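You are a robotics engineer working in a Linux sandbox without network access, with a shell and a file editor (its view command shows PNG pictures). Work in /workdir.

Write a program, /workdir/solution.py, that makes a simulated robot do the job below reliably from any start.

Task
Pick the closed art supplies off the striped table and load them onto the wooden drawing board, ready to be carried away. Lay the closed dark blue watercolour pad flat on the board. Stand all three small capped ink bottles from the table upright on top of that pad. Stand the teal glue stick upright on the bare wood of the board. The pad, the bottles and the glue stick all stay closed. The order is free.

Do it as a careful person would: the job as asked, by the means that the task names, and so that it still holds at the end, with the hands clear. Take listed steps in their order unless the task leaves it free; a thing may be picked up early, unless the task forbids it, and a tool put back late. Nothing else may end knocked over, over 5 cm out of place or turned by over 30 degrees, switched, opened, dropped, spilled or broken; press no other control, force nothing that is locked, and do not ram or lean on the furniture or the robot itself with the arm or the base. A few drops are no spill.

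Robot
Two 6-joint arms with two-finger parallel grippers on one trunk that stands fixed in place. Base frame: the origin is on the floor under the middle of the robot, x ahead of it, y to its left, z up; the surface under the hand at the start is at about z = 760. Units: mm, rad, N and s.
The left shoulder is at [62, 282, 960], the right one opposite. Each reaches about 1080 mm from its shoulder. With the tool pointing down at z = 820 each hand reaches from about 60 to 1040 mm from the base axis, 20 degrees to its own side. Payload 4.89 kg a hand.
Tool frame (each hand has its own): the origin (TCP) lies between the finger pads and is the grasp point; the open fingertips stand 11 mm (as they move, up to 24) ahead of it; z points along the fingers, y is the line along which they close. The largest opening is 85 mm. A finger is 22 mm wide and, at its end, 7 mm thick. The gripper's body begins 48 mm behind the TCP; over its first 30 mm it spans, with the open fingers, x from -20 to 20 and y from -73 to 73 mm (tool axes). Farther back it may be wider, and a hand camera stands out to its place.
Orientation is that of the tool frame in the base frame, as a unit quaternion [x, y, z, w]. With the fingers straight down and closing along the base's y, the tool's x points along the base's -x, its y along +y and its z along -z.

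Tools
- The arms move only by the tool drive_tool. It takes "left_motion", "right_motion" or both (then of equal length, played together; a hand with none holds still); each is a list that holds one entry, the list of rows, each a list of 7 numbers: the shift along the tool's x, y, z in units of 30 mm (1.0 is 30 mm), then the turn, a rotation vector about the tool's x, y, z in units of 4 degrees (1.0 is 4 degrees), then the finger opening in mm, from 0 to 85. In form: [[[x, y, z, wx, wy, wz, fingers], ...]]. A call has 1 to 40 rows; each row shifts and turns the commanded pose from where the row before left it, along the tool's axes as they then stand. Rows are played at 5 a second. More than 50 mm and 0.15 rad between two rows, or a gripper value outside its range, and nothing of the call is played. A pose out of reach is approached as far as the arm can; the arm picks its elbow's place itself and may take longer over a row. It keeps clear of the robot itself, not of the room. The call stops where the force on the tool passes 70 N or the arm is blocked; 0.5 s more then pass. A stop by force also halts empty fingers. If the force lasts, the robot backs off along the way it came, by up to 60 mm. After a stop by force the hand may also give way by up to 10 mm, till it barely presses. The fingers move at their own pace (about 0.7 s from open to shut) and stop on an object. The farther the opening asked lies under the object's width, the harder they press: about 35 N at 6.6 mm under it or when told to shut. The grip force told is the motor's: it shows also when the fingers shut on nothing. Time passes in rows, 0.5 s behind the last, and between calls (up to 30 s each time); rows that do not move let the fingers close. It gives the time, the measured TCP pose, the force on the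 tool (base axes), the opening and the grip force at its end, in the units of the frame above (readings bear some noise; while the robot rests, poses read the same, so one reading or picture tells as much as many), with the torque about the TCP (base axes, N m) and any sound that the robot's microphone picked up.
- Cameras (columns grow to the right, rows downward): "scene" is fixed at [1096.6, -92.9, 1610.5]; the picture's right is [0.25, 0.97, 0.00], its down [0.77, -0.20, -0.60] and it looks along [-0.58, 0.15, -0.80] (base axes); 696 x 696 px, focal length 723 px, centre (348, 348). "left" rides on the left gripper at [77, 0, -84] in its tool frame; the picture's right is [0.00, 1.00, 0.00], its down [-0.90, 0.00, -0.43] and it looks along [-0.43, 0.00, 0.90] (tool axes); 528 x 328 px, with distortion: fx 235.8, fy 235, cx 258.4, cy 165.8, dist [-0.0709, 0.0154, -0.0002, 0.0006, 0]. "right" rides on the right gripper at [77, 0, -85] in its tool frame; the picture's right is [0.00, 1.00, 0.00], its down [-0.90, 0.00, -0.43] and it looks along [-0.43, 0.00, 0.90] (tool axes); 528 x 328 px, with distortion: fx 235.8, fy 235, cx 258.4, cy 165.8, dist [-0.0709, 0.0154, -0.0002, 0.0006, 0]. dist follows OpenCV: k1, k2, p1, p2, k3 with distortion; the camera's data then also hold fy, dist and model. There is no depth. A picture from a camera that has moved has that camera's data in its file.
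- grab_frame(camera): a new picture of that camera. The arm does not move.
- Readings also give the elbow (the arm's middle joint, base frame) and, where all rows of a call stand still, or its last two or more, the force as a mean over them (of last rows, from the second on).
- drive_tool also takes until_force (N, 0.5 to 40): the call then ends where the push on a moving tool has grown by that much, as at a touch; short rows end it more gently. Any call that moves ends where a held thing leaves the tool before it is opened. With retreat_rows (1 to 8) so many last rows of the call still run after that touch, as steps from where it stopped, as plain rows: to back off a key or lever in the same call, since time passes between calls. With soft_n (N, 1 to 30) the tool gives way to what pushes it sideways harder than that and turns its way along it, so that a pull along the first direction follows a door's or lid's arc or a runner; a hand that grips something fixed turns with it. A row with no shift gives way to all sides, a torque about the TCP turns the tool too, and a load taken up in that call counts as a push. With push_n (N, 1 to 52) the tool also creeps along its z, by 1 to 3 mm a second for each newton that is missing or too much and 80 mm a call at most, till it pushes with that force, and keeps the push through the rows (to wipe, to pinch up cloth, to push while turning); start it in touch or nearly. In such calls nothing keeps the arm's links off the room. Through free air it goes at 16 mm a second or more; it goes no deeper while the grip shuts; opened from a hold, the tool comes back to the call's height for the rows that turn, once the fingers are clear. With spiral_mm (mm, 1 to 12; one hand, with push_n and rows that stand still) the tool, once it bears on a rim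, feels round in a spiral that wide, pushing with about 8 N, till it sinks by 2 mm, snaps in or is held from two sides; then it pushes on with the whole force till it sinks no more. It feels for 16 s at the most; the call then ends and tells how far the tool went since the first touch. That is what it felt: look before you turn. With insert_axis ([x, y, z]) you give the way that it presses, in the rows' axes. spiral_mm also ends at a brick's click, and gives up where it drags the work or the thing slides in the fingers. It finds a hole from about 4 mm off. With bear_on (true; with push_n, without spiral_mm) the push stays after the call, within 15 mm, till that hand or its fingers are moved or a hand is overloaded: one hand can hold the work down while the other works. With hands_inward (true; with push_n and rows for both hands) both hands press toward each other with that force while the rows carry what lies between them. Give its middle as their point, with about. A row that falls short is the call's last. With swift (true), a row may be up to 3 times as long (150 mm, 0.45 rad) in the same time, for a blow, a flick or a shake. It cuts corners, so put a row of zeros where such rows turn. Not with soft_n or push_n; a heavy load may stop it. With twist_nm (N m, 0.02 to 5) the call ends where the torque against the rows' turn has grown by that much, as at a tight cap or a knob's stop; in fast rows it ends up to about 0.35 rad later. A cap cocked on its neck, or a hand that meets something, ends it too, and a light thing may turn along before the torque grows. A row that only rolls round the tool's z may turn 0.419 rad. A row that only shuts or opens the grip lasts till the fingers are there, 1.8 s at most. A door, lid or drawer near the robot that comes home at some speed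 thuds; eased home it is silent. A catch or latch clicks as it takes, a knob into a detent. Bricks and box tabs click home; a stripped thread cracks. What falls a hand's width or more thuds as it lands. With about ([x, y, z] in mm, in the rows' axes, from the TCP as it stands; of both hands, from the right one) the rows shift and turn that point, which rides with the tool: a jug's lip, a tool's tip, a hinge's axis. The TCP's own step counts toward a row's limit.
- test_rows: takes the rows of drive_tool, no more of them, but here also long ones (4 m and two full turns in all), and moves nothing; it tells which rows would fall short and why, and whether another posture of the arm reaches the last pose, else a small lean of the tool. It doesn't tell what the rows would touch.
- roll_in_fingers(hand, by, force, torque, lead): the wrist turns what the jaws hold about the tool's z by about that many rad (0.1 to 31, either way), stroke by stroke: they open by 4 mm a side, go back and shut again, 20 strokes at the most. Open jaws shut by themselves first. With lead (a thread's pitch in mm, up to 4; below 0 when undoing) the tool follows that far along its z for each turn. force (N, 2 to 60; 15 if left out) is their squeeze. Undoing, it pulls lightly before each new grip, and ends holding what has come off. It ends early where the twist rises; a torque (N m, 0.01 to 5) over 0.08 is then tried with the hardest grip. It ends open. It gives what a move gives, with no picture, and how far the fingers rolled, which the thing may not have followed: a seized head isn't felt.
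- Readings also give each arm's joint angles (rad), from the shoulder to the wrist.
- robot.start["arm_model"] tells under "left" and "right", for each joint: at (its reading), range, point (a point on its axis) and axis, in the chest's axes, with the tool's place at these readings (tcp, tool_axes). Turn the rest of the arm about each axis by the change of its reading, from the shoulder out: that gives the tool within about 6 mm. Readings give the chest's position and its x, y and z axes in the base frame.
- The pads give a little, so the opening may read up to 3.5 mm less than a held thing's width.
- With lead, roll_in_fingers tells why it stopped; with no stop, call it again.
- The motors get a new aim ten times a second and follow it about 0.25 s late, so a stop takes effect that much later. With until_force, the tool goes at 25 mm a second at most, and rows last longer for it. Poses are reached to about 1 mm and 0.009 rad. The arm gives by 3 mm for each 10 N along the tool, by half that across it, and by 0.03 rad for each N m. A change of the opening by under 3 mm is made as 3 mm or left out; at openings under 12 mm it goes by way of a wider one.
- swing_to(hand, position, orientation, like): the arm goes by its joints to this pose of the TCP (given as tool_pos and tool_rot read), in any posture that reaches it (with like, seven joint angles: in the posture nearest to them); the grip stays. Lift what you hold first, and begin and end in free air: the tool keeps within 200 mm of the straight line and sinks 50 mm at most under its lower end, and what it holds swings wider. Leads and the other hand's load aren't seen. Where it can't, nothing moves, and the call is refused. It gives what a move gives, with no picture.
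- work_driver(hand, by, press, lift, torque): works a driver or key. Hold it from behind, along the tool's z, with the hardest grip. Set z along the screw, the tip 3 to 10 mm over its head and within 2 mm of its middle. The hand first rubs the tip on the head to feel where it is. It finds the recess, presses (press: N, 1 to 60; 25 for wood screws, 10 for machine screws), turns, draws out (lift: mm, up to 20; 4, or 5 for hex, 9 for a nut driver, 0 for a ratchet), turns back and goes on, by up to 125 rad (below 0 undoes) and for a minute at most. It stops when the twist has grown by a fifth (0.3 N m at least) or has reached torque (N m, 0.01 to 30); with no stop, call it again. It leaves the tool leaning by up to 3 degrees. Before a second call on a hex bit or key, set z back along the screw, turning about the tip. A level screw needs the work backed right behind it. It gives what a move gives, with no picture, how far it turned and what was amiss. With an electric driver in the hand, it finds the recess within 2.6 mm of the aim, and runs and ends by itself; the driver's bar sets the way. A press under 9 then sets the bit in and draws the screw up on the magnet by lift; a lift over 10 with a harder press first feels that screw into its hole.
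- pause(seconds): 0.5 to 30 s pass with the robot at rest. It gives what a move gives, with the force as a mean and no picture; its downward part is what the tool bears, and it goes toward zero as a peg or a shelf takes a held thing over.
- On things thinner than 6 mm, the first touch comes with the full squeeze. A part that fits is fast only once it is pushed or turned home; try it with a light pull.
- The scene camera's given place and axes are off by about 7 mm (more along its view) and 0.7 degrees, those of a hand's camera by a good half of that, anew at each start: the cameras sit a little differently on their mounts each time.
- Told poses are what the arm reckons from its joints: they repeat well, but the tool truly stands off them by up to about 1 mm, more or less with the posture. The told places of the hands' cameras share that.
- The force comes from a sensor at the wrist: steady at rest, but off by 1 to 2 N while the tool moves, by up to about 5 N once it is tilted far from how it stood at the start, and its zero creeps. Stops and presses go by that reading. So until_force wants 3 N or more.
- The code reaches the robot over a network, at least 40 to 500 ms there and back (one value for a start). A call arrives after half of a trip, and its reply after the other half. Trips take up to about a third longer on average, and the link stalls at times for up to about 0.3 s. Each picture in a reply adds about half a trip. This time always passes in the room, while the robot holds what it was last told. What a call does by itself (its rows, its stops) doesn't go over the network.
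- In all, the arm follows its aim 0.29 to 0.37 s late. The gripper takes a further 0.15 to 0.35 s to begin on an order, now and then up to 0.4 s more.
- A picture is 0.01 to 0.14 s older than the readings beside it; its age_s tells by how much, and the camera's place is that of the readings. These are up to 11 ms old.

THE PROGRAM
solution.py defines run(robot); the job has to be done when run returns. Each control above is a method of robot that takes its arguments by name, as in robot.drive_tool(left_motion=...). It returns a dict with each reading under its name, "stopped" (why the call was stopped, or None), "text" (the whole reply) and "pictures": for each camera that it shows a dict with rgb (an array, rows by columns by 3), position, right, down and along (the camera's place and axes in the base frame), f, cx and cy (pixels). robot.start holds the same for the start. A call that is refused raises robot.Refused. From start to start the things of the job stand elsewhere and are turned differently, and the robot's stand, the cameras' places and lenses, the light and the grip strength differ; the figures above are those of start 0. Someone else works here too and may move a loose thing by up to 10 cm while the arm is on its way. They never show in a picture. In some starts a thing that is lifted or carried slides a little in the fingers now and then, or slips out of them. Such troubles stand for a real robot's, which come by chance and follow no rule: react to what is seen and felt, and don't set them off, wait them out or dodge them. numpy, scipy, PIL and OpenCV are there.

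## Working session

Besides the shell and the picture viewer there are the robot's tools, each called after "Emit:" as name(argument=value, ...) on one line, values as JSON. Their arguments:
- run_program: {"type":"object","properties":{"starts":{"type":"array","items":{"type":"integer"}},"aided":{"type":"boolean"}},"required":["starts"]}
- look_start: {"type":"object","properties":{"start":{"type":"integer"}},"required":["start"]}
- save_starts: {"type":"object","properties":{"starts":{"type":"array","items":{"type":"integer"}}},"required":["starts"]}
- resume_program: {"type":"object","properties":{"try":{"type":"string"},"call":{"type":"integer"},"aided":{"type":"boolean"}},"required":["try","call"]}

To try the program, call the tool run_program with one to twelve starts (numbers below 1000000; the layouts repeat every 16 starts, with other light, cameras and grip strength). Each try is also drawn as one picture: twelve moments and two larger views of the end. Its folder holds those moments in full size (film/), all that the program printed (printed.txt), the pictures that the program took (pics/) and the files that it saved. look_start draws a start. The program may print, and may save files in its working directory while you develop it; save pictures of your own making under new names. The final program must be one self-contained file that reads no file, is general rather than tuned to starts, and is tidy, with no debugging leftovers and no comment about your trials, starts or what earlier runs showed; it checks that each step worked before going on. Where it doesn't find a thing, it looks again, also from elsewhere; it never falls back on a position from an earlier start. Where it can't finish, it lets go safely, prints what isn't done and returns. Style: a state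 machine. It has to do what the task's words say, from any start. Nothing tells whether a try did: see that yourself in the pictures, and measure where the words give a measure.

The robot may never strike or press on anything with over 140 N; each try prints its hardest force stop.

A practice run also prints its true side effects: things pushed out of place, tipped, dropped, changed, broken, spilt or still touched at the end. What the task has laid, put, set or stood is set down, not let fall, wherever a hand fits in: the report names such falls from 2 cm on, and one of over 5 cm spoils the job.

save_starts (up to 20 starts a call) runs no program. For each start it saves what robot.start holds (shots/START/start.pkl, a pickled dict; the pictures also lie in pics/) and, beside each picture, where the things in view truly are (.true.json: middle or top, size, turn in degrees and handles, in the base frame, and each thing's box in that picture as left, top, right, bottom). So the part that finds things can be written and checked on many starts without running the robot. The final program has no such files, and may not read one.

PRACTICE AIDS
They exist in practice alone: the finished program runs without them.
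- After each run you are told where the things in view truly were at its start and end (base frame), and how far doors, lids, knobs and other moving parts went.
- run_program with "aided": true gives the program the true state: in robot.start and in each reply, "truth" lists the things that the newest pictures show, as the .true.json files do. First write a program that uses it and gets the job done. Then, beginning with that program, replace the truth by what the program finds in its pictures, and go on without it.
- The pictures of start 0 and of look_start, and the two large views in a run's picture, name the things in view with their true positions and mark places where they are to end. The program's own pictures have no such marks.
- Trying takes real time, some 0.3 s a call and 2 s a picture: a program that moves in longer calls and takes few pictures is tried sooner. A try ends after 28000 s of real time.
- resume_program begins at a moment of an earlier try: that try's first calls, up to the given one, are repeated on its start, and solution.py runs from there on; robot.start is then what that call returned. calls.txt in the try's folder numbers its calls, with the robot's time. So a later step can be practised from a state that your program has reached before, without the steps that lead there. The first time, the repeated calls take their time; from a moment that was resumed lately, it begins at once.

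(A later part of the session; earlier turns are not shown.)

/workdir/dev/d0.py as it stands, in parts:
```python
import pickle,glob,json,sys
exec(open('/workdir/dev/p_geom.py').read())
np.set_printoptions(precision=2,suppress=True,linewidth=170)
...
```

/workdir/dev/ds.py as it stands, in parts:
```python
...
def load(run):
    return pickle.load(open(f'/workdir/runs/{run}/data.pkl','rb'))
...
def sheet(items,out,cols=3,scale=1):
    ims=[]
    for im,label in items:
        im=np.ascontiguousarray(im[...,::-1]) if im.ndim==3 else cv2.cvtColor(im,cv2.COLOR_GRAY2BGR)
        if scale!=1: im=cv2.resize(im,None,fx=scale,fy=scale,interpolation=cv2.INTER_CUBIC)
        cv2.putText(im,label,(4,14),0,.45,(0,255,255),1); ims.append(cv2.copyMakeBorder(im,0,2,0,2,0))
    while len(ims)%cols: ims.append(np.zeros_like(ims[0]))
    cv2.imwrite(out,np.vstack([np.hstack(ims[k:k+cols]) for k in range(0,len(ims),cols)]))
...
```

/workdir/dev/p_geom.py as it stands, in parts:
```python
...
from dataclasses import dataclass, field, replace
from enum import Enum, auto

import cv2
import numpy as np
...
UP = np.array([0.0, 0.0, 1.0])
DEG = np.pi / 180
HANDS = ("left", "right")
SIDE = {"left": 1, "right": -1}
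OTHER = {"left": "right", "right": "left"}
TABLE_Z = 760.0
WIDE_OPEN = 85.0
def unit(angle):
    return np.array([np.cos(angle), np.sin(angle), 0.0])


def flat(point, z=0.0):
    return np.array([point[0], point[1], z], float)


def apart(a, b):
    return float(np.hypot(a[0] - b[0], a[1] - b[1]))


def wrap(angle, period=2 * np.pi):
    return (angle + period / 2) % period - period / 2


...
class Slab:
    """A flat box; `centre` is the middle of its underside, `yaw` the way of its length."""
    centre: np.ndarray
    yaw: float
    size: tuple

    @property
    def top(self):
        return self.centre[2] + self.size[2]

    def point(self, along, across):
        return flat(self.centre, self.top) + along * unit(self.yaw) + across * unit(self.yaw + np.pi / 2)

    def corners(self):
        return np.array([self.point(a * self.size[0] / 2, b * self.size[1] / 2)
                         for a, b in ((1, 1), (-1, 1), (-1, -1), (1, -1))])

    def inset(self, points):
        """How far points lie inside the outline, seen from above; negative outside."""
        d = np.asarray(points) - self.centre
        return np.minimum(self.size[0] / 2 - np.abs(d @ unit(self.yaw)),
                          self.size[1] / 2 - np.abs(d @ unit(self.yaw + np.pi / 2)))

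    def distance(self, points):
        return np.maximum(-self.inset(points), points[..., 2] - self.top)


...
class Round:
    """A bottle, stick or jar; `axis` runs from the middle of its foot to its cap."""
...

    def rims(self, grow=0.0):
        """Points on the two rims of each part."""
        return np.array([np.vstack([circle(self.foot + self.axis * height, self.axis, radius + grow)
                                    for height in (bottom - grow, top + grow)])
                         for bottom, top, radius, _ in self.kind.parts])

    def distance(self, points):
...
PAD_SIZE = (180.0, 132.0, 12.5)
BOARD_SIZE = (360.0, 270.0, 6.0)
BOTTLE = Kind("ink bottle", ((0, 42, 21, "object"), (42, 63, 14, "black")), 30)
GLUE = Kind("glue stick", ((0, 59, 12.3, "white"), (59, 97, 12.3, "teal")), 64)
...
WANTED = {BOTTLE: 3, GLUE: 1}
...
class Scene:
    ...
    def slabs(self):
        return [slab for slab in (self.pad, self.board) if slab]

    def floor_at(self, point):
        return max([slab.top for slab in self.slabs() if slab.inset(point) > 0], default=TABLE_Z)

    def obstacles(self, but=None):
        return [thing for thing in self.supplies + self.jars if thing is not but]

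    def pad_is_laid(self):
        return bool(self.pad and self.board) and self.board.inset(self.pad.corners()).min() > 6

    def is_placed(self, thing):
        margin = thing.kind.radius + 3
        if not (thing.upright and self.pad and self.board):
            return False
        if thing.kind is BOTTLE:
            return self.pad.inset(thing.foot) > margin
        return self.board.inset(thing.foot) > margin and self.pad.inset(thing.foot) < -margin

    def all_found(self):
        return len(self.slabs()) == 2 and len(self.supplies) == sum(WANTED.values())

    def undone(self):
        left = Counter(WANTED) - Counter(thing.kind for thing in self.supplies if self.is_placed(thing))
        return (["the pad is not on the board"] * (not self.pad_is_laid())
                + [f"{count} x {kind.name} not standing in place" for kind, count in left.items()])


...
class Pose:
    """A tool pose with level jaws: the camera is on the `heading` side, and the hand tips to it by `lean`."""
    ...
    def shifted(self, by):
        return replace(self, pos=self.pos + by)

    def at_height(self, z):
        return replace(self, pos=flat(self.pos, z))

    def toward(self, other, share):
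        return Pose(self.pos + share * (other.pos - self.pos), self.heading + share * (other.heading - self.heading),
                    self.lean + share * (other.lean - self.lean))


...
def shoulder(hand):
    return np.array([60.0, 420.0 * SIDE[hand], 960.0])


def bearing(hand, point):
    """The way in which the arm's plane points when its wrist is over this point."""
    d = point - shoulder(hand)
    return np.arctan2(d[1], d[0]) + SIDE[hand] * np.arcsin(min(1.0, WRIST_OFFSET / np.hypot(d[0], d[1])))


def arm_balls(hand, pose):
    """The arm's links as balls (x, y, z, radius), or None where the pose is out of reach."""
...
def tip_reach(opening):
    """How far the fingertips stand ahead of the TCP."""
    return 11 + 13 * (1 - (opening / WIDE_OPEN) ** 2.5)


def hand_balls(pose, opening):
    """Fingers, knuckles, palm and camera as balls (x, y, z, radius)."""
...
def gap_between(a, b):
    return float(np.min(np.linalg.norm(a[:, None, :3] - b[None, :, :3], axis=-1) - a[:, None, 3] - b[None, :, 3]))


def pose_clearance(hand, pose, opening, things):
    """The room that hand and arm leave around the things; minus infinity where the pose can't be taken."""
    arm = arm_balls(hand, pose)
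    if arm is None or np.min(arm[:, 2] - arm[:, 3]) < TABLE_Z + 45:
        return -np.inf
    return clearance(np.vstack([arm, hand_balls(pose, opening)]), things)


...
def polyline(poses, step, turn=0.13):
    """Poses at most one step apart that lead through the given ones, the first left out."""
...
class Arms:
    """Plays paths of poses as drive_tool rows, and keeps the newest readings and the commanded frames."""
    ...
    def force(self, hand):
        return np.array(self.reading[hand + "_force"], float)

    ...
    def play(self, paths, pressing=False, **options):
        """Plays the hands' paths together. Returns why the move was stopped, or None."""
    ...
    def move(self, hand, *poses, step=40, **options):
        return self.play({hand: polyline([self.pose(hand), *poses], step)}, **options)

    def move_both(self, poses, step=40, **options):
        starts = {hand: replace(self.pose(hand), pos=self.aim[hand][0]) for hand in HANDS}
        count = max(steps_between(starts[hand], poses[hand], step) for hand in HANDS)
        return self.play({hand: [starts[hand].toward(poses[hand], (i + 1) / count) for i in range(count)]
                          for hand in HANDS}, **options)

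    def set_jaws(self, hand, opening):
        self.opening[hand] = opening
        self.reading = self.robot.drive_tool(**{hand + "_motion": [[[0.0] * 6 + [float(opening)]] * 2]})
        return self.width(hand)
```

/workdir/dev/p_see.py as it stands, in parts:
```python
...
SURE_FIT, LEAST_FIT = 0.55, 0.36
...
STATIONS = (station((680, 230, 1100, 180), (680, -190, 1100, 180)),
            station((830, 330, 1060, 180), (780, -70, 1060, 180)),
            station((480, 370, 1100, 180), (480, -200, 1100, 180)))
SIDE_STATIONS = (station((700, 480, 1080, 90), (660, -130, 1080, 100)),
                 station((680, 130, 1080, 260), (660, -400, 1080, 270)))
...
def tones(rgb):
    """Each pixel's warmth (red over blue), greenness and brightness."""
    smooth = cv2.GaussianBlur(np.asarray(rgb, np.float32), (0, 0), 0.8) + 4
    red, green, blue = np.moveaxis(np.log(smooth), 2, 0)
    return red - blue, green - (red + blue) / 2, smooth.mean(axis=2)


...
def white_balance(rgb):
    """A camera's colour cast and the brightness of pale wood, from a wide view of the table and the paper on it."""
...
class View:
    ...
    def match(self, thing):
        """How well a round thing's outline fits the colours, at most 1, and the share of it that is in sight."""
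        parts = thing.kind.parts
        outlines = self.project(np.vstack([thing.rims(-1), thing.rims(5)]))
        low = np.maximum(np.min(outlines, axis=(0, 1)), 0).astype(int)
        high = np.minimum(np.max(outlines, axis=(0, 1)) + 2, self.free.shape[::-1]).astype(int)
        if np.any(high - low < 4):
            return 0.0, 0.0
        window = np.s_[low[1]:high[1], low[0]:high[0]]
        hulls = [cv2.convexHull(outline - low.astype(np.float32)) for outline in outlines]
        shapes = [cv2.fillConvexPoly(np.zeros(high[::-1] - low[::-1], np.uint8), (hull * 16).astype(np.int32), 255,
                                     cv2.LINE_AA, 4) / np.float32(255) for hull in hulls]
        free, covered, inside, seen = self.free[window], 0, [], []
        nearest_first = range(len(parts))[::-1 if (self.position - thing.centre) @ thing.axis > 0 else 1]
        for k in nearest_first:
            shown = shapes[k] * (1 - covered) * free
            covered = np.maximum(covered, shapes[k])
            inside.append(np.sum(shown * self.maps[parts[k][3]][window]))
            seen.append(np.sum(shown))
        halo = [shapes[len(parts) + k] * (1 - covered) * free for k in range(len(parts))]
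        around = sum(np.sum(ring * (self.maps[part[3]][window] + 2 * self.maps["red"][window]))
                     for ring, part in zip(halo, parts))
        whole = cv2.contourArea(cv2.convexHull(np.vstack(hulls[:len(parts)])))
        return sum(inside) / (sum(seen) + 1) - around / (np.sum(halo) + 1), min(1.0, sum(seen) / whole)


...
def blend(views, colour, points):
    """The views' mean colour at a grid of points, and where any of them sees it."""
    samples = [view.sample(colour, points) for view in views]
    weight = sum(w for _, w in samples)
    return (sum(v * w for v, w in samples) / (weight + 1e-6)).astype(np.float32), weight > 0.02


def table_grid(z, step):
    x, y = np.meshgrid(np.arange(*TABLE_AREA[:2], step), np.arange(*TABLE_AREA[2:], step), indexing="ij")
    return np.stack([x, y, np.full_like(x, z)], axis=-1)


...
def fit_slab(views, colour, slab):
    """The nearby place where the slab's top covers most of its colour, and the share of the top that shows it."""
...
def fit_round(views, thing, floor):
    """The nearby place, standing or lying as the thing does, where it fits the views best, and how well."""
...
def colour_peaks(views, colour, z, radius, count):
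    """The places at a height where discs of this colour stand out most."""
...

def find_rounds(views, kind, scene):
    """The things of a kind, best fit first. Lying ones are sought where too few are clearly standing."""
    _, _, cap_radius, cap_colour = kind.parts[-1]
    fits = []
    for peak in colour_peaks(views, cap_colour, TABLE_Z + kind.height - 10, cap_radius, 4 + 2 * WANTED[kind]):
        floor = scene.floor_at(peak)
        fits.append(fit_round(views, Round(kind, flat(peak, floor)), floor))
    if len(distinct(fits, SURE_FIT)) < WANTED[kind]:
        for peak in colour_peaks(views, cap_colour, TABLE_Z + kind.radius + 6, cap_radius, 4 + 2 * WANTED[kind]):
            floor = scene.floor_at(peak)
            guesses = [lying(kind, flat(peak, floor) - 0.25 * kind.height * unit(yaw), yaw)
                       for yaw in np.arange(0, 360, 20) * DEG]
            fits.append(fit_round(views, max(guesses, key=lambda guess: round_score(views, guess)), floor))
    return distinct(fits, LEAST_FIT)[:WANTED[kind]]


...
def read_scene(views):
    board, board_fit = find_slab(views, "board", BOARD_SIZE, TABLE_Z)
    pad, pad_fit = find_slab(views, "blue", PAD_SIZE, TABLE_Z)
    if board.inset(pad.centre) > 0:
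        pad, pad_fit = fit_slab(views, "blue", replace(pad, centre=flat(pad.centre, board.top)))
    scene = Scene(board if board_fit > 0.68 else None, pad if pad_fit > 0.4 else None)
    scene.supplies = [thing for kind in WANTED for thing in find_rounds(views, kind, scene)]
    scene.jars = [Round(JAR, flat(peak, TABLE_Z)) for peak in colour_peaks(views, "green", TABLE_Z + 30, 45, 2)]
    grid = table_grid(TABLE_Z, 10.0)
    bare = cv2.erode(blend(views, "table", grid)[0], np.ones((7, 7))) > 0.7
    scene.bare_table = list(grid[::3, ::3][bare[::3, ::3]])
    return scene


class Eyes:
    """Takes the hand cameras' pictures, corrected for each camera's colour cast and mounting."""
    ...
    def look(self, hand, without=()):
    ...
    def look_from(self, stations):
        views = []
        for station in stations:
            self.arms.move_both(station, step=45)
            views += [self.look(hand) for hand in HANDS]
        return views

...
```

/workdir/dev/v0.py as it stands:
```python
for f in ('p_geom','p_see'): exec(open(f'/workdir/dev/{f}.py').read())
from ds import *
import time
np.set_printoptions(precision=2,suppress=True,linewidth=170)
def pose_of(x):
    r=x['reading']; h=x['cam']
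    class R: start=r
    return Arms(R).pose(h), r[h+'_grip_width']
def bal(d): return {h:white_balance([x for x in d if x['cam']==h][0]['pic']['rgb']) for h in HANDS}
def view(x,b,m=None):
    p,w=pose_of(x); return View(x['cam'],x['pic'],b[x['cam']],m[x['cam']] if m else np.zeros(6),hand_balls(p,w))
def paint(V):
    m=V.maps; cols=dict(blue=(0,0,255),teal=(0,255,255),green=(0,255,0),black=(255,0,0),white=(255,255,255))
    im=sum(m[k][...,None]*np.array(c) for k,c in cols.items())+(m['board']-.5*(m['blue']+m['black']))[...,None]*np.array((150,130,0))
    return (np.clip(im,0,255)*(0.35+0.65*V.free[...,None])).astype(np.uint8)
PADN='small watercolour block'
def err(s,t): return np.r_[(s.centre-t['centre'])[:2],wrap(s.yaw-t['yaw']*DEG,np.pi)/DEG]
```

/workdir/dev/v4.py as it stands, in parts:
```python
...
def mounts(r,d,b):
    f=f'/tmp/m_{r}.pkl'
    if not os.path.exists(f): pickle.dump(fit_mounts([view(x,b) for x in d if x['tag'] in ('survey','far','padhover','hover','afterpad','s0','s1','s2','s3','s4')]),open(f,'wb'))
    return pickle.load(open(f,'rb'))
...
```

View /tmp/a.png

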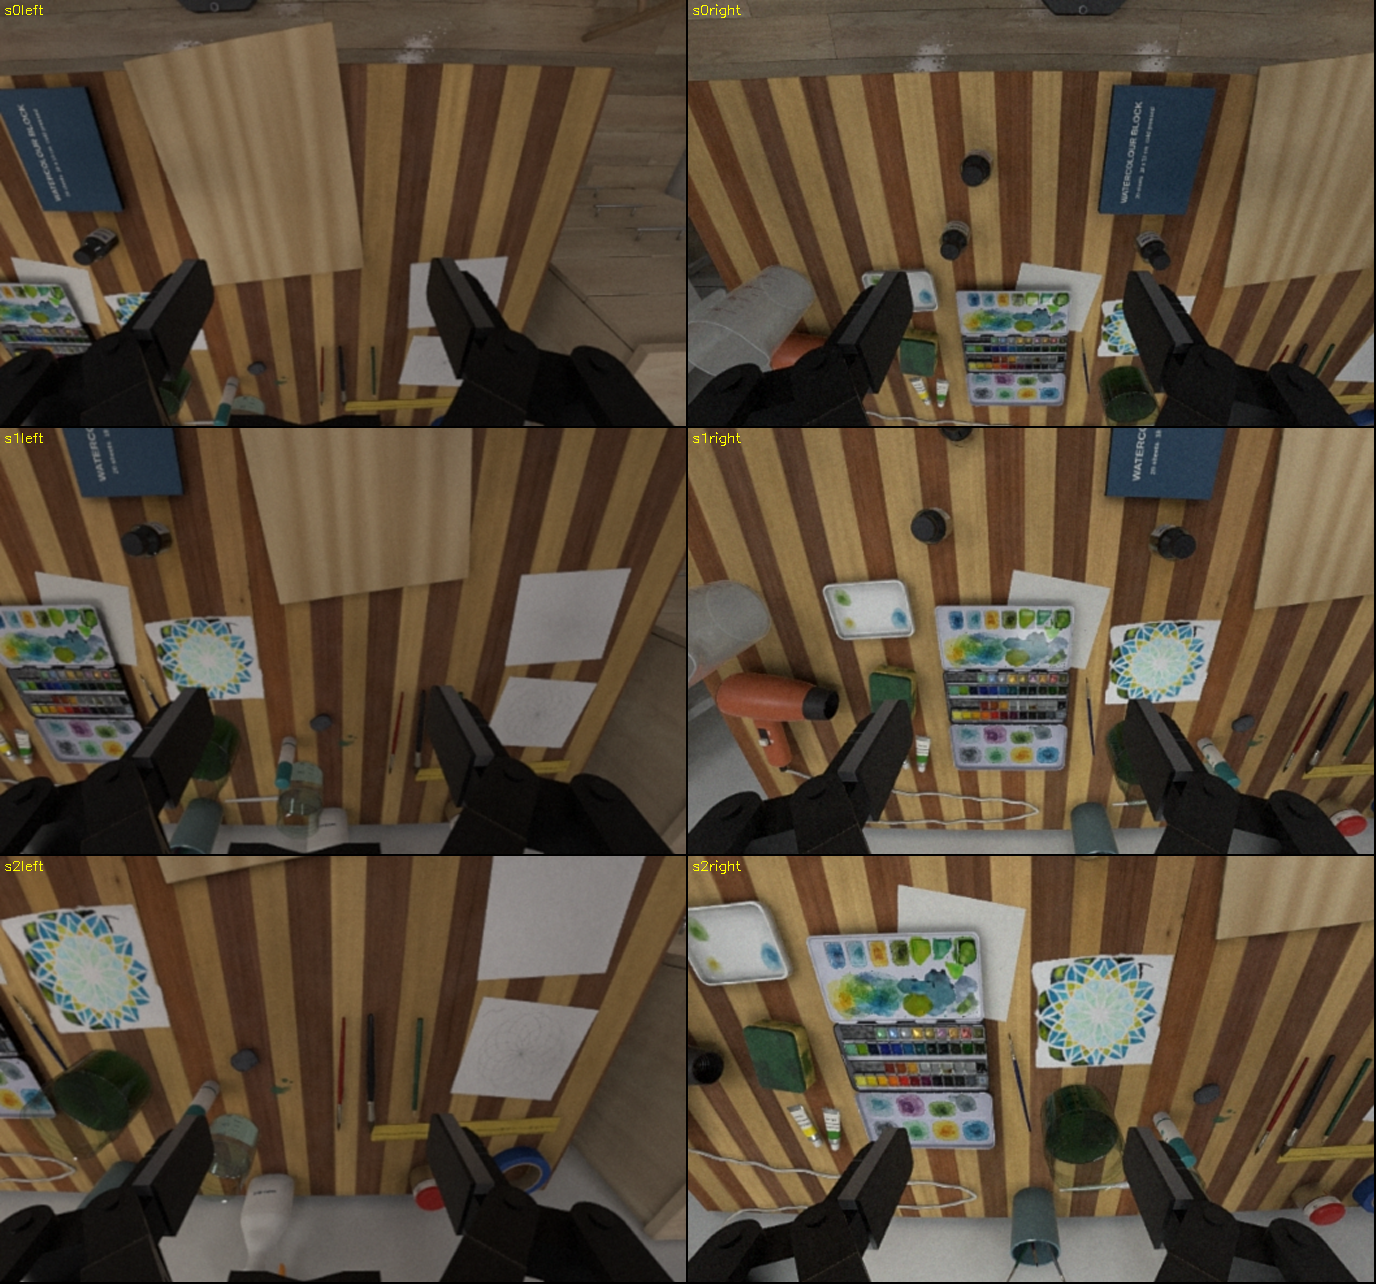

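```bash
cd /workdir/dev; cp p_plan.py old_plan.py; cat > p_plan.py <<'EOF'


# ---------------------------------------------------------------- planning: the pad

TRAVEL_Z = TABLE_Z + 200
MIN_ROOM = 6.0
PAD_LEAN = 5 * DEG


@dataclass
class PadHold:
    """The pad pressed between both hands at its short ends, the left hand on the `axis` side.

    `slant` is how much higher than the middle of the pad's underside the left hand is, and the right one lower.
    """
    centre: np.ndarray
    axis: float
    jaws: float
    slant: float = 0.0

    @property
    def pad(self):
        return Slab(self.centre, self.axis, PAD_SIZE)

    def hands(self, gap, lift=0.0):
        """The poses with the fingertips `gap` off the ends and just above the pad's underside."""
        tip, c, s = tip_reach(self.jaws), np.cos(PAD_LEAN), np.sin(PAD_LEAN)
        out = (PAD_SIZE[0] / 2 + gap + 11 * c + tip * s) * unit(self.axis) + self.slant * UP
        middle = self.centre + UP * (lift + 1.5 + tip * c + 11 * s)
        return {"left": Pose(middle + out, self.axis, PAD_LEAN),
                "right": Pose(middle - out, self.axis + np.pi, PAD_LEAN)}

    def clearance(self, gap, lift, things):
        poses = self.hands(gap, lift)
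        room = min(pose_clearance(hand, poses[hand], self.jaws, things) for hand in HANDS)
        if room > -np.inf and gap_between(*(arm_balls(hand, poses[hand]) for hand in HANDS)) < 25:
            return -np.inf
        return room

    def pad_clearance(self, things):
        return min([-self.pad.inset(thing.balls()[:, :3]).max() - thing.kind.radius for thing in things], default=np.inf)


@dataclass
class PadMove:
    """The hands go down `gap` off the pad at `start`, carry it along `way` and lay it at `end`."""
    start: PadHold
    gap: float
    way: list
    end: PadHold


def axis_choices(yaw):
    """The ways along a pad that put the left hand at one end and the right hand at the other."""
    axes = [yaw % np.pi + k * np.pi for k in (-1, 0, 1)]
    return sorted((a for a in axes if -25 * DEG < a < 185 * DEG), key=lambda a: abs(a - 75 * DEG))


def resting_hold(pad, board, axis, jaws, gap):
    """The hold in which each hand's fingertips stay just above what is under them, table or board."""
    floors = []
    for hand in HANDS:
        tips = [Slab(pad.centre, axis, PAD_SIZE).point(SIDE[hand] * (PAD_SIZE[0] / 2 + out), side * (jaws / 2 + 7))
                for out in (0, gap + 22) for side in (-1, 1)]
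        floors.append(board.top if board.inset(tips).max() > -3 else TABLE_Z)
    return PadHold(flat(pad.centre, np.mean(floors)), axis, jaws, (floors[0] - floors[1]) / 2)


def plan_pad_grip(pad, board, things):
    """How to hold the pad and the gap to go down at; low on its ends where the board leaves room for that."""
    grips = [(resting_hold(pad, board, axis, jaws, gap), gap)
             for gap in (14, 10, 7) for jaws in (72, 55, 40) for axis in axis_choices(pad.yaw)]
    for hold, gap in sorted(grips, key=lambda grip: grip[0].centre[2]):
        if hold.pad_clearance(things) > 0 and all(hold.clearance(out, lift, things) > MIN_ROOM
                                                  for out in (0, gap) for lift in (0, 20, 50, 120)):
            return hold, gap
    return None


def pad_places(board, jaws, things):
    """Where the pad may go, best first: square on the board, well inside it, on the side that both arms reach."""
    places = []
    for turn, (length, width) in ((0, PAD_SIZE[:2]), (np.pi / 2, PAD_SIZE[1::-1])):
        room_along, room_across = (BOARD_SIZE[0] - length) / 2 - 28, (BOARD_SIZE[1] - width) / 2 - 28
        for axis, along, across in product(axis_choices(board.yaw + turn), np.linspace(-room_along, room_along, 5),
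                                           np.linspace(-room_across, room_across, 3)):
            hold = PadHold(board.point(along, across), axis, jaws)
            places.append((apart(hold.centre, shoulder("right")) + 120 * abs(axis - 90 * DEG)
                           + 0.9 * abs(across) + 0.8 * (room_along - abs(along)), hold))
    return (hold for _, hold in sorted(places, key=lambda place: place[0])
            if hold.pad_clearance(things) > 25 and all(hold.clearance(12, lift, things) > 12 for lift in (0, 40, 110)))


def plan_pad_carry(start, end, things):
    """A low, level way for the pad that starts and ends gently, as a list of holds."""
    count = int(max(apart(start.centre, end.centre) / 10, abs(end.axis - start.axis) / 0.05, 4))
    shares = np.cumsum(np.minimum(np.minimum(np.arange(count + 3), np.arange(count + 3, 0, -1)), 3))
    least = min(14, start.clearance(0, 0, things) - 1, start.pad_clearance(things) - 1)
    for height, bow in product((24, 45), (0, -50, 50, -100, 100)):
        way = [replace(start, axis=start.axis + s * (end.axis - start.axis),
                       centre=flat(start.centre + s * (end.centre - start.centre) + bow * np.sin(np.pi * s) * unit(0),
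                                   TABLE_Z + height)) for s in shares / shares[-1]]
        if all(hold.centre[0] > min(start.centre[0], end.centre[0]) - 30
               and min(hold.pad_clearance(things), hold.clearance(0, 0, things)) > least for hold in way[2::2]):
            return way
    return None


def plan_pad_move(pad, board, things):
    grip = plan_pad_grip(pad, board, things)
    for end in islice(pad_places(board, grip[0].jaws, things), 6) if grip else ():
        way = plan_pad_carry(grip[0], end, things)
        if way:
            return PadMove(*grip, way, replace(end, slant=grip[0].slant))
    return None


# ---------------------------------------------------------------- planning: bottles and glue stick

@dataclass
class Transfer:
    """One hand takes a round thing at `grip`, carries it along `way` and stands it up at `release`."""
    hand: str
    thing: Round
    grip: Pose
    release: Pose
    way: list = None

    def held(self, pose):
        """The thing as it is held when the hand is in this pose."""
        turn = pose.axes @ self.grip.axes.T
        return Round(self.thing.kind, pose.pos + turn @ (self.thing.foot - self.grip.pos), turn @ self.thing.axis)


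def jaws_for(kind):
    return 2 * kind.radius + 30


def approach(pose, back=75):
    """The pose from which the fingers slide in around a thing."""
    return pose.shifted(back * (UP - pose.axes[:, 2]) / np.linalg.norm(UP - pose.axes[:, 2]))


def headings(hand, point):
    return bearing(hand, point) + np.arange(30, 331, 15) * DEG


def grip_poses(hand, thing, lean):
    """Grips with this lean: from any side if the thing stands, else from its cap's side."""
    point, plane = thing.foot + thing.axis * thing.kind.grip_height, bearing(hand, thing.foot)
    if thing.upright:
        return [Pose(point, heading, lean) for heading in headings(hand, point)]
    tips_under = tip_reach(2 * thing.kind.radius) * np.cos(lean) + 11 * np.sin(lean) + 2
    poses = [Pose(point, plane + (thing.yaw + turn - plane) % (2 * np.pi), lean * np.cos(turn)) for turn in (0, np.pi)]
    return [pose.shifted(-pose.axes[:, 2] * max(0, tips_under - thing.kind.radius) / np.cos(lean)) for pose in poses]


def release_poses(hand, thing, grip, spot):
    """The poses in which the thing, gripped like this, stands upright on the spot."""
    foot, axis = grip.axes.T @ (thing.foot - grip.pos), grip.axes.T @ thing.axis
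    poses = [Pose(spot, heading, np.arctan2(-axis[0], -axis[2])) for heading in headings(hand, spot)]
    return [pose.shifted(-pose.axes @ foot) for pose in poses]


def pose_cost(hand, pose, opening, things, floor):
    """Low for a pose that is roomy all the way down and easy for the arm; infinite where it won't do."""
    bulky = hand_balls(pose, opening)[-7:]
    room = 30.0 if np.min(bulky[:, 2] - bulky[:, 3]) > floor + 16 else 0.0
    for stage in (pose, approach(pose, 25), approach(pose), approach(pose).at_height(TRAVEL_Z)):
        room = min(room, pose_clearance(hand, stage, opening, things))
        if room < MIN_ROOM:
            return np.inf
    return (400 / room + 6 * abs(pose.heading - bearing(hand, pose.pos) - np.pi) + 40 * abs(pose.lean)
            + apart(pose.pos, shoulder(hand)) / 100)


def ranked_grips(thing, things, bumps):
    """The best grip for each hand and lean as (cost, hand, pose), leaving out those that met something before."""
    grips = []
    for hand, lean in product(HANDS, np.array([0, 15, 25, 35, 45, 52]) * DEG):
        poses = [pose for pose in grip_poses(hand, thing, lean)
                 if not any(apart(pose.pos, bump.pos) < 12 and abs(wrap(pose.heading - bump.heading, np.pi)) < 0.5
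                            and abs(pose.lean - bump.lean) < 0.3 for bump in bumps)]
        costs = [(pose_cost(hand, pose, jaws_for(thing.kind), things, thing.floor), hand, pose) for pose in poses]
        grips += sorted(costs, key=lambda grip: grip[0])[:1 if thing.upright else 2]
    return sorted((grip for grip in grips if grip[0] < np.inf), key=lambda grip: grip[0])


def plan_carry(transfer, scene):
    """The lowest way, straight or bent, on which the held thing and the arm keep clear of everything."""
    thing, things = transfer.thing, scene.obstacles(but=transfer.thing)
    spot = transfer.held(transfer.release).foot
    sideways = unit(np.arctan2(*(spot - thing.foot)[1::-1]) + np.pi / 2)
    least = min(12, clearance(thing.balls(), things) - 1, clearance(transfer.held(transfer.release).balls(), things) - 1)

    def is_clear(pose):
        held = transfer.held(pose).balls()
        return (pose.pos[0] > min(transfer.grip.pos[0], transfer.release.pos[0]) - 25
                and clearance(held, things) > least and held[:, 2].min() - held[0, 3] > scene.floor_at(pose.pos)
                and pose_clearance(transfer.hand, pose, 2 * thing.kind.radius, things) > MIN_ROOM)

    for z, share, bow in product(TABLE_Z + np.array([36, 50, 80, 100, 140]), (0.5, 0.2, 0.8), (0, 50, -50, 100, -100, 160, -160)):
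        first, last = transfer.grip.shifted(UP * (z - thing.floor)), transfer.release.shifted(UP * (z - spot[2]))
        way = [first, first.toward(last, share).shifted(bow * sideways), last]
        if all(map(is_clear, polyline(way, 12))):
            return way
    return None


def plan_transfer(thing, spots, scene, bumps):
    """A way to stand the thing on one of the spots, the earlier the better.

    Glass hardly shows in the pictures, so the hand keeps out of the space behind the thing if it can.
    """
    things, opening = scene.obstacles(but=thing), jaws_for(thing.kind)
    behind = Slab(flat(thing.centre + 88 * unit(0), TABLE_Z), 0.0, (100, 300, 115))
    for extra in ([behind], []):
        grips = ranked_grips(thing, things + extra, bumps)
        for spot, (_, hand, grip) in product(spots, grips[:6]):
            cost, release = min(((pose_cost(hand, pose, opening - 8, things, spot[2]), pose)
                                 for pose in release_poses(hand, thing, grip, spot)), key=lambda option: option[0])
            transfer = Transfer(hand, thing, grip, release)
            transfer.way = cost < np.inf and plan_carry(transfer, scene)
            if transfer.way:
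                return transfer
    return None


def free_spots(spots, thing, scene, room):
    others = scene.obstacles(but=thing)
    return [spot for spot in spots if all(other.distance(spot + 20 * UP) > thing.kind.radius + room for other in others)]


def goal_spots(thing, scene):
    """Where a thing may end. The pad is filled in a zigzag from its far end, which keeps the way to it open."""
    pad, board = scene.pad, scene.board
    if thing.kind is BOTTLE:
        spots = [pad.point(along, across) for along in (-52, 0, 52) for across in (-26, 26)]
        return sorted(free_spots(spots, thing, scene, 18) or free_spots(spots, thing, scene, 7),
                      key=lambda spot: -apart(spot, thing.foot))
    spots = [board.point(along, across) for along in np.linspace(-140, 140, 9) for across in np.linspace(-95, 95, 7)]
    spots = [spot for spot in free_spots(spots, thing, scene, 30) if pad.inset(spot) < -45]
    return sorted(spots, key=lambda spot: apart(spot, thing.foot) / 2 - min(-pad.inset(spot), 90)
                  - min(board.inset(spot), 65))[:8:2]


def parking_spots(thing, scene, near):
    """Bare places on the table close to a point, out of the pad's way while that is still to be carried."""
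    lane = [] if scene.pad_is_laid() else np.linspace(scene.pad.centre, scene.board.centre, 12)
    spots = [spot for spot in scene.bare_table
             if all(apart(spot, point) > 210 for point in lane) and all(slab.inset(spot) < -50 for slab in scene.slabs())]
    return sorted(free_spots(spots, thing, scene, 60), key=lambda spot: apart(spot, near))[:12:3]


def blockers(scene):
    """The supplies that may be in the pad's way, the likeliest first."""
    lane = np.linspace(scene.pad.centre, scene.board.centre, 12)
    close = [thing for thing in scene.supplies if min(apart(thing.centre, point) for point in lane) < 205]
    return sorted(close, key=lambda thing: (not plan_pad_move(scene.pad, scene.board, scene.obstacles(but=thing)),
                                            apart(thing.centre, scene.pad.centre)))


def next_moves(scene, bumps):
    """Plans for what is best done next, in order of preference; None for each that can't be planned."""
    if not scene.pad_is_laid():
        yield plan_pad_move(scene.pad, scene.board, scene.obstacles())
        for thing in blockers(scene):
            yield plan_transfer(thing, parking_spots(thing, scene, thing.centre), scene, bumps)
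        return
    waiting = sorted((thing for thing in scene.supplies if not scene.is_placed(thing)),
                     key=lambda thing: (thing.kind is GLUE, apart(thing.centre, scene.pad.centre)))
    for thing in waiting:
        spots = goal_spots(thing, scene) if thing.upright else parking_spots(thing, scene, thing.centre)
        yield plan_transfer(thing, spots, scene, bumps)
    for thing in waiting:
        yield plan_transfer(thing, parking_spots(thing, scene, scene.board.centre), scene, bumps)
EOF
cat > p_job.py <<'EOF'


# ---------------------------------------------------------------- the job

PARKED = {hand: Pose(np.array([450.0, 600.0 * SIDE[hand], 1100.0])) for hand in HANDS}
PAD_BITE = -6.0
MOST_MOVES, MOST_LOOKS = 24, 3


class State(Enum):
    CALIBRATE = auto()
    SURVEY = auto()
    DECIDE = auto()
    REACH_PAD = auto()
    GRIP_PAD = auto()
    CARRY_PAD = auto()
    LAY_PAD = auto()
    LEAVE_PAD = auto()
    REACH = auto()
    GRIP = auto()
    CARRY = auto()
    PUT_BACK = auto()
    SET_DOWN = auto()
    LEAVE = auto()
    DONE = auto()
    GIVEN_UP = auto()


class Job:
    """The state machine. Each state is the method of its name, and returns the next state.

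    Every move, whether it worked or not, ends in a new survey, and only a survey decides what is done.
    """

    def __init__(self, robot):
        self.arms = Arms(robot)
        self.eyes = Eyes(robot, self.arms)
        self.scene = Scene()
        self.plan = None
        self.bumps = []
        self.moves = self.idle_looks = 0

    def step(self, state):
        return getattr(self, state.name.lower())()

    def calibrate(self):
        views = self.eyes.look_from(STATIONS + SIDE_STATIONS)
        self.eyes.calibrate(views)
        self.scene = read_scene(views)
        return State.DECIDE

    def survey(self):
        self.arms.opening = dict.fromkeys(HANDS, WIDE_OPEN)
        views = self.eyes.look_from(STATIONS)
        self.scene = read_scene(views)
        if self.idle_looks or not self.scene.all_found():
            self.scene = read_scene(views + self.eyes.look_from(SIDE_STATIONS))
        return State.DECIDE

    def decide(self):
        if not self.scene.undone():
            return State.DONE
        if self.moves >= MOST_MOVES or self.idle_looks >= MOST_LOOKS:
            return State.GIVEN_UP
        self.plan = self.scene.pad and self.scene.board and next(filter(None, next_moves(self.scene, self.bumps)), None)
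        if not self.plan:
            self.idle_looks += 1
            return State.SURVEY
        self.moves, self.idle_looks = self.moves + 1, 0
        return State.REACH_PAD if isinstance(self.plan, PadMove) else State.REACH

    # -- the pad, pressed between both hands

    def pad_is_in_place(self):
        """Looks at the pad from both hands and follows a small offset. False if it isn't where it was."""
        hold = self.plan.start
        views = [self.eyes.look(hand, without=self.scene.supplies) for hand in HANDS]
        pad, fit = fit_slab(views, "blue", replace(hold.pad, centre=flat(hold.centre, self.scene.pad.centre[2])))
        if fit < 0.7 or apart(pad.centre, hold.centre) > 8 or abs(pad.yaw - hold.axis) > 5 * DEG:
            return False
        self.plan.start = replace(hold, centre=flat(pad.centre, hold.centre[2]), axis=pad.yaw)
        return True

    def pad_is_held(self):
        line = self.arms.pose("left").pos - self.arms.pose("right").pos
        push = (self.arms.force("left") - self.arms.force("right")) @ line / np.linalg.norm(line) / 2
        return 7 < push < 45

    def reach_pad(self):
        arms, gap = self.arms, self.plan.gap
        arms.opening = dict.fromkeys(HANDS, self.plan.start.jaws)
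        high = self.plan.start.hands(gap + 20, 190)
        spread = {hand: high[hand].shifted(130 * SIDE[hand] * unit(np.pi / 2) + 40 * UP) for hand in HANDS}
        if any(arms.move_both(poses) for poses in (spread, high, self.plan.start.hands(gap, 100))):
            return State.LEAVE_PAD
        if not self.pad_is_in_place() or arms.move_both(self.plan.start.hands(gap), step=5, until_force=5):
            return State.LEAVE_PAD
        return State.GRIP_PAD if self.pad_is_in_place() else State.LEAVE_PAD

    def grip_pad(self):
        stopped = self.arms.move_both(self.plan.start.hands(PAD_BITE), step=2.5, pressing=True, until_force=40)
        return State.LEAVE_PAD if stopped or not self.pad_is_held() else State.CARRY_PAD

    def carry_pad(self):
        way = [hold.hands(PAD_BITE) for hold in self.plan.way]
        if self.arms.move_both(way[0], step=6, pressing=True) or not self.pad_is_held():
            return State.LEAVE_PAD
        stopped = self.arms.play({hand: [poses[hand] for poses in way] for hand in HANDS}, pressing=True)
        return State.LEAVE_PAD if stopped or not self.pad_is_held() else State.LAY_PAD

    def lay_pad(self):
        if not self.arms.move_both(self.plan.end.hands(PAD_BITE, 6), step=6, pressing=True):
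            self.arms.move_both(self.plan.end.hands(PAD_BITE, -1), step=2, pressing=True)
        return State.LEAVE_PAD

    def leave_pad(self):
        arms = self.arms
        poses = {hand: arms.pose(hand) for hand in HANDS}
        slack = max(0, PAD_SIZE[0] + 25 + 2 * self.plan.gap - apart(*(pose.pos for pose in poses.values()))) / 2
        poses = {hand: pose.shifted(slack * unit(pose.heading)) for hand, pose in poses.items()}
        arms.move_both(poses, step=3)
        poses = {hand: pose.at_height(TRAVEL_Z) for hand, pose in poses.items()}
        arms.move_both(poses, step=25)
        arms.move_both({hand: pose.shifted(130 * SIDE[hand] * unit(np.pi / 2) + 40 * UP) for hand, pose in poses.items()})
        return State.SURVEY

    # -- a bottle or the glue stick, in one hand

    def thing_is_in_place(self):
        """Looks at the thing from close by and follows a small offset. False if it isn't where it was."""
        plan = self.plan
        view = self.eyes.look(plan.hand, without=self.scene.obstacles(but=plan.thing))
        seen, fit = fit_round([view], plan.thing, plan.thing.floor)
        offset = seen.centre - plan.thing.centre
        if fit < LEAST_FIT or np.linalg.norm(offset) > 10:
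            return False
        plan.thing.foot, plan.grip = plan.thing.foot + offset, plan.grip.shifted(offset)
        return True

    def goal_is_in_place(self):
        """Whether the pad or the board that the thing is to stand on is still under it."""
        plan = self.plan
        spot = plan.held(plan.release).foot
        held = plan.held(self.arms.pose(plan.hand))
        for slab, colour in ((self.scene.pad, "blue"), (self.scene.board, "board")):
            if slab.inset(spot) > 0:
                view = self.eyes.look(plan.hand, without=self.scene.obstacles(but=plan.thing) + [held])
                seen, fit = fit_slab([view], colour, slab)
                return fit > 0.6 and seen.inset(spot) > held.kind.radius + 4
        return True

    def is_held(self):
        return abs(self.arms.width(self.plan.hand) - 2 * self.plan.thing.kind.radius) < 5

    def reach(self):
        arms, hand, idle = self.arms, self.plan.hand, OTHER[self.plan.hand]
        arms.opening[hand] = jaws_for(self.plan.thing.kind)
        hover = approach(self.plan.grip)
        if arms.play({hand: polyline([arms.pose(hand), hover.at_height(TRAVEL_Z), hover], 35),
                      idle: polyline([arms.pose(idle), PARKED[idle]], 45)}) or not self.thing_is_in_place():
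            return State.LEAVE
        if arms.move(hand, approach(self.plan.grip, 65), self.plan.grip, step=5, until_force=5):
            self.bumps.append(self.plan.grip)
            return State.LEAVE
        return State.GRIP if self.thing_is_in_place() else State.LEAVE

    def grip(self):
        self.arms.move(self.plan.hand, self.plan.grip, step=3)
        self.arms.set_jaws(self.plan.hand, 2 * self.plan.thing.kind.radius - 7)
        return State.CARRY if self.is_held() else State.LEAVE

    def carry(self):
        hand, way = self.plan.hand, self.plan.way
        stopped = self.arms.move(hand, way[0], step=12) or self.arms.move(hand, *way[1:], step=25)
        if not self.is_held():
            return State.LEAVE
        return State.PUT_BACK if stopped or not self.goal_is_in_place() else State.SET_DOWN

    def put_back(self):
        plan, here = self.plan, self.arms.pose(self.plan.hand)
        passed = plan.way[:1 + (apart(here.pos, plan.way[0].pos) > apart(plan.way[1].pos, plan.way[0].pos))]
        self.arms.move(plan.hand, *passed[::-1], step=25)
        plan.release = plan.grip
        return State.SET_DOWN if self.is_held() else State.LEAVE

    def set_down(self):
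        self.arms.move(self.plan.hand, self.arms.pose(self.plan.hand).at_height(self.plan.release.pos[2] - 15),
                       step=2.5, until_force=4)
        return State.LEAVE

    def leave(self):
        arms, hand = self.arms, self.plan.hand
        arms.set_jaws(hand, max(arms.opening[hand], jaws_for(self.plan.thing.kind) - 8))
        clear = approach(arms.pose(hand))
        arms.move(hand, clear, step=15)
        arms.move(hand, clear.at_height(max(TRAVEL_Z, clear.pos[2])))
        return State.SURVEY


def run(robot):
    job, state = Job(robot), State.CALIBRATE
    while state not in (State.DONE, State.GIVEN_UP):
        state = job.step(state)
    print("Done." if state is State.DONE else "Not done: " + "; ".join(job.scene.undone()))
EOF
python - <<'EOF'
s=open('p_geom.py').read()
s=s.replace("from enum import Enum, auto\n","from enum import Enum, auto\nfrom itertools import islice, product\n")
s=s.replace('''    def rims(self, grow=0.0):''','''    @property
    def floor(self):
        return self.foot[2] - self.kind.radius * (not self.upright)

    def balls(self):
        """The thing as balls (x, y, z, radius) along its axis."""
        heights = np.linspace(0.5 * self.kind.radius, self.kind.height - 0.7 * self.kind.radius, 5)
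        return np.column_stack([self.foot + heights[:, None] * self.axis, np.full(5, self.kind.radius)])

    def rims(self, grow=0.0):''')
open('p_geom.py','w').write(s)
s=open('p_see.py').read()
s=s.replace('''        around = sum(np.sum(ring * (self.maps[part[3]][window] + 2 * self.maps["red"][window]))
                     for ring, part in zip(halo, parts))
''','''        around = sum(np.sum(ring * self.maps[part[3]][window]) for ring, part in zip(halo, parts))
''')
s=s.replace('''def find_rounds(views, kind, scene):
    """The things of a kind, best fit first. Lying ones are sought where too few are clearly standing."""
    _, _, cap_radius, cap_colour = kind.parts[-1]
    fits = []
    for peak in colour_peaks(views, cap_colour, TABLE_Z + kind.height - 10, cap_radius, 4 + 2 * WANTED[kind]):
''','''def colour_patches(views, colour, z, width):
    """The places at a height around which a square of this width is all of one colour."""
    grid = table_grid(z, 10.0)
    return grid[cv2.erode(blend(views, colour, grid)[0], np.ones((width // 10,) * 2)) > 0.7]


def find_rounds(views, kind, scene):
    """The things of a kind, best fit first. Lying ones are sought where too few are clearly standing."""
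    _, _, cap_radius, cap_colour = kind.parts[-1]
    appliance = colour_patches(views, "red", TABLE_Z + 50, 30)

    def caps(height):
        peaks = colour_peaks(views, cap_colour, TABLE_Z + height, cap_radius, 4 + 2 * WANTED[kind])
        return [peak for peak in peaks if all(apart(peak, point) > 90 for point in appliance)]

    fits = []
    for peak in caps(kind.height - 10):
''')
s=s.replace('''        for peak in colour_peaks(views, cap_colour, TABLE_Z + kind.radius + 6, cap_radius, 4 + 2 * WANTED[kind]):
''','''        for peak in caps(kind.radius + 6):
''')
s=s.replace('''    grid = table_grid(TABLE_Z, 10.0)
    bare = cv2.erode(blend(views, "table", grid)[0], np.ones((7, 7))) > 0.7
    scene.bare_table = list(grid[::3, ::3][bare[::3, ::3]])
''','''    scene.bare_table = list(colour_patches(views, "table", TABLE_Z, 70)[::5])
''')
open('p_see.py','w').write(s)
EOF
python v5.py
```

```text
112 pad [ 0. -1.  0.] board [-1.  0. -0.] [1, 1, 2, 0] ['0.74 0.70 0.65 0.45 0.24', '0.75 0.19 0.18'] jar 2 450 1.1
  all pad [-2. -1.  0.] board [-1.  0. -0.] [1, 1, 1, 0] ['0.76 0.67 0.66 0.48 0.19', '0.76 0.21 0.20'] jar 2 452 1.5
115 pad [-1.  0. -0.] board [-0.  2. -0.] [1, 2, 1, 2] ['0.76 0.67 0.67 0.41 0.28', '0.66 0.13 0.07'] jar 2 450 1.1
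  all pad [-0.  0. -0.] board [-0.  2. -0.] [1, 2, 0, 3] ['0.77 0.67 0.64 0.48 0.22', '0.71 0.19 0.17'] jar 2 444 1.6
117 pad [ 1.  1. -0.] board [ 0. -1.  0.] [1, 4, 3, 1] ['0.77 0.70 0.69 0.47 0.29', '0.69 0.17 0.14'] jar 2 531 1.2
  all pad [ 2.  0. -0.] board [ 0. -1.  1.] [1, 2, 1, 2] ['0.76 0.70 0.66 0.53 0.27', '0.74 0.16 0.14'] jar 2 527 1.6
119 pad [-1.  0.  0.] board [-2. -0. -0.] [1, 2, 4, 2] ['0.75 0.69 0.62 0.51 0.30', '0.74 0.18 0.15'] jar 2 545 1.3
  all pad [-1.  1.  0.] board [-2. -0. -0.] [2, 2, 3, 2] ['0.75 0.69 0.66 0.54 0.30', '0.76 0.19 0.17'] jar 2 554 1.8
120 pad [ 2. -1.  0.] board [ 2.  0. -0.] [2, 2, 2, 2] ['0.73 0.66 0.64 0.47 0.23', '0.72 0.19 0.18'] jar 2 522 1.2
  all pad [ 2. -1. -0.] board [ 2.  0. -0.] [2, 2, 0, 2] ['0.75 0.65 0.64 0.48 0.23', '0.73 0.21 0.20'] jar 2 522 1.6
122 pad [ 1. -0. -0.] board [ 1.  0. -0.] [2, 3, 1, 1] ['0.73 0.67 0.66 0.46 0.25', '0.71 0.18 0.18'] jar 2 520 1.1
  all pad [ 2. -1. -0.] board [ 1. -0. -0.] [1, 1, 1, 3] ['0.76 0.67 0.64 0.51 0.25', '0.74 0.20 0.19'] jar 2 527 1.6
125 pad [-3. -2.  0.] board [-2.  0.  0.] [1, 1, 2, 1] ['0.74 0.71 0.62 0.46 0.23', '0.74 0.19 0.10'] jar 2 546 1.0
  all pad [-3. -2.  0.] board [-2.  0.  0.] [1, 1, 2, 1] ['0.74 0.67 0.64 0.51 0.22', '0.74 0.22 0.16'] jar 2 541 1.5
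126 pad [-2.  0.  0.] board [-2.  0.  0.] [0, 1, 3, 0] ['0.72 0.64 0.63 0.46 0.30', '0.75 0.18 0.17'] jar 2 497 1.2
  all pad [-2.  0.  0.] board [-2.  0.  0.] [1, 3, 1, 0] ['0.74 0.63 0.61 0.51 0.27', '0.76 0.20 0.18'] jar 2 491 1.5
0 pad [-4. -1. -0.] board [-4. -2. -0.] [3, 5, 4, 5] ['0.57 0.46 0.38 0.35L 0.28L', '0.64 0.17 0.13'] jar [[-35.0, -43.0], [-167.0, -403.0]] 468 1.0
3 pad [ 1.  1. -0.] board [ 1.  4. -0.] [4, 8, 7, 3] ['0.66 0.57 0.55 0.23 0.21', '0.62 0.17 0.14'] jar [[-65.0, -15.0], [-157.0, -395.0]] 457 0.7
5 pad [ 5. -8. -0.] board [  3. -10.  -0.] [11, 461, 7, 7] ['0.47 0.37L 0.36 0.36L 0.30', '0.50 0.32L 0.30L'] jar [[-39.0, -5.0]] 465 1.3
10 pad [ 6.  1. -1.] board [ 7.  3. -1.] [7, 7, 6, 9] ['0.77 0.63 0.61 0.30 0.23', '0.65 0.19 0.13'] jar [[-27.0, -19.0], [-159.0, -391.0]] 553 0.6
13 pad [-4.  2.  0.] board [-2.  0.  0.] [3, 2, 4, 23] ['0.73 0.67 0.58 0.37 0.24', '0.46L 0.32L 0.18'] jar [[-19.0, -49.0]] 583 0.8
22 pad [-2. -0. -0.] board [ 1. -3. -0.] [3, 3, 4, 3] ['0.67 0.50 0.46 0.30L 0.29', '0.60 0.22 0.19'] jar [[-145.0, -413.0]] 554 1.0
24 pad [-2. -1.  0.] board [-3. -0. -0.] [3, 3, 11, 2] ['0.60 0.49 0.46 0.37L 0.28L', '0.55 0.29L 0.26L'] jar [[-31.0, -31.0], [-159.0, -399.0]] 555 1.3
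```

```bash
cd /workdir/dev; cat > v6.py <<'EOF'
exec(open('v4.py').read().split("if __name__")[0])
items=[]
for r in CAL[:6]:
    d=load(r); b={h:white_balance(d[2+i]['pic']['rgb']) for i,h in enumerate(HANDS)}; m=mounts(r,d,b); V=[view(x,b,m) for x in d][:6]
    R=blend(V,'red',table_grid(810,4.))[0]; G=blend(V,'green',table_grid(790,4.))[0]; K=blend(V,'black',table_grid(810,4.))[0]
    off=np.array(d[-1]['known']['blue ink bottle']['centre'])-[700,0,791]
    print(r,[(p-off-[1045,11,790])[:2] for p in colour_peaks(V,'green',790,45,2)],R.max())
    items.append(((np.dstack([R,G,K])*255).astype(np.uint8),r))
sheet(items,'/tmp/a.png',cols=3,scale=1.4)
x=load(CAL[3])[3]; w,g,l=tones(x['pic']['rgb']); print(w[200:215,30:70:10].mean(0),g[200:215,30:70:10].mean(0), white_balance(x['pic']['rgb']))
EOF
python v6.py
```

```text
012_start112 [array([-3., -3.]), array([-127., -395.])] 0.99999636
012_start115 [array([-1.,  1.]), array([-145., -387.])] 0.8331007
012_start117 [array([ 1., -1.]), array([-127., -381.])] 0.99999744
012_start119 [array([3., 1.]), array([-109., -391.])] 0.99999815
012_start120 [array([1., 1.]), array([-139., -395.])] 0.9999964
012_start122 [array([-3.,  1.]), array([-143., -387.])] 0.99999654
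[0.89 0.88 0.86 0.83] [-0.13 -0.12 -0.12 -0.12] (np.float32(0.0037145615), np.float32(0.013010502), 110.15202331542969)
```

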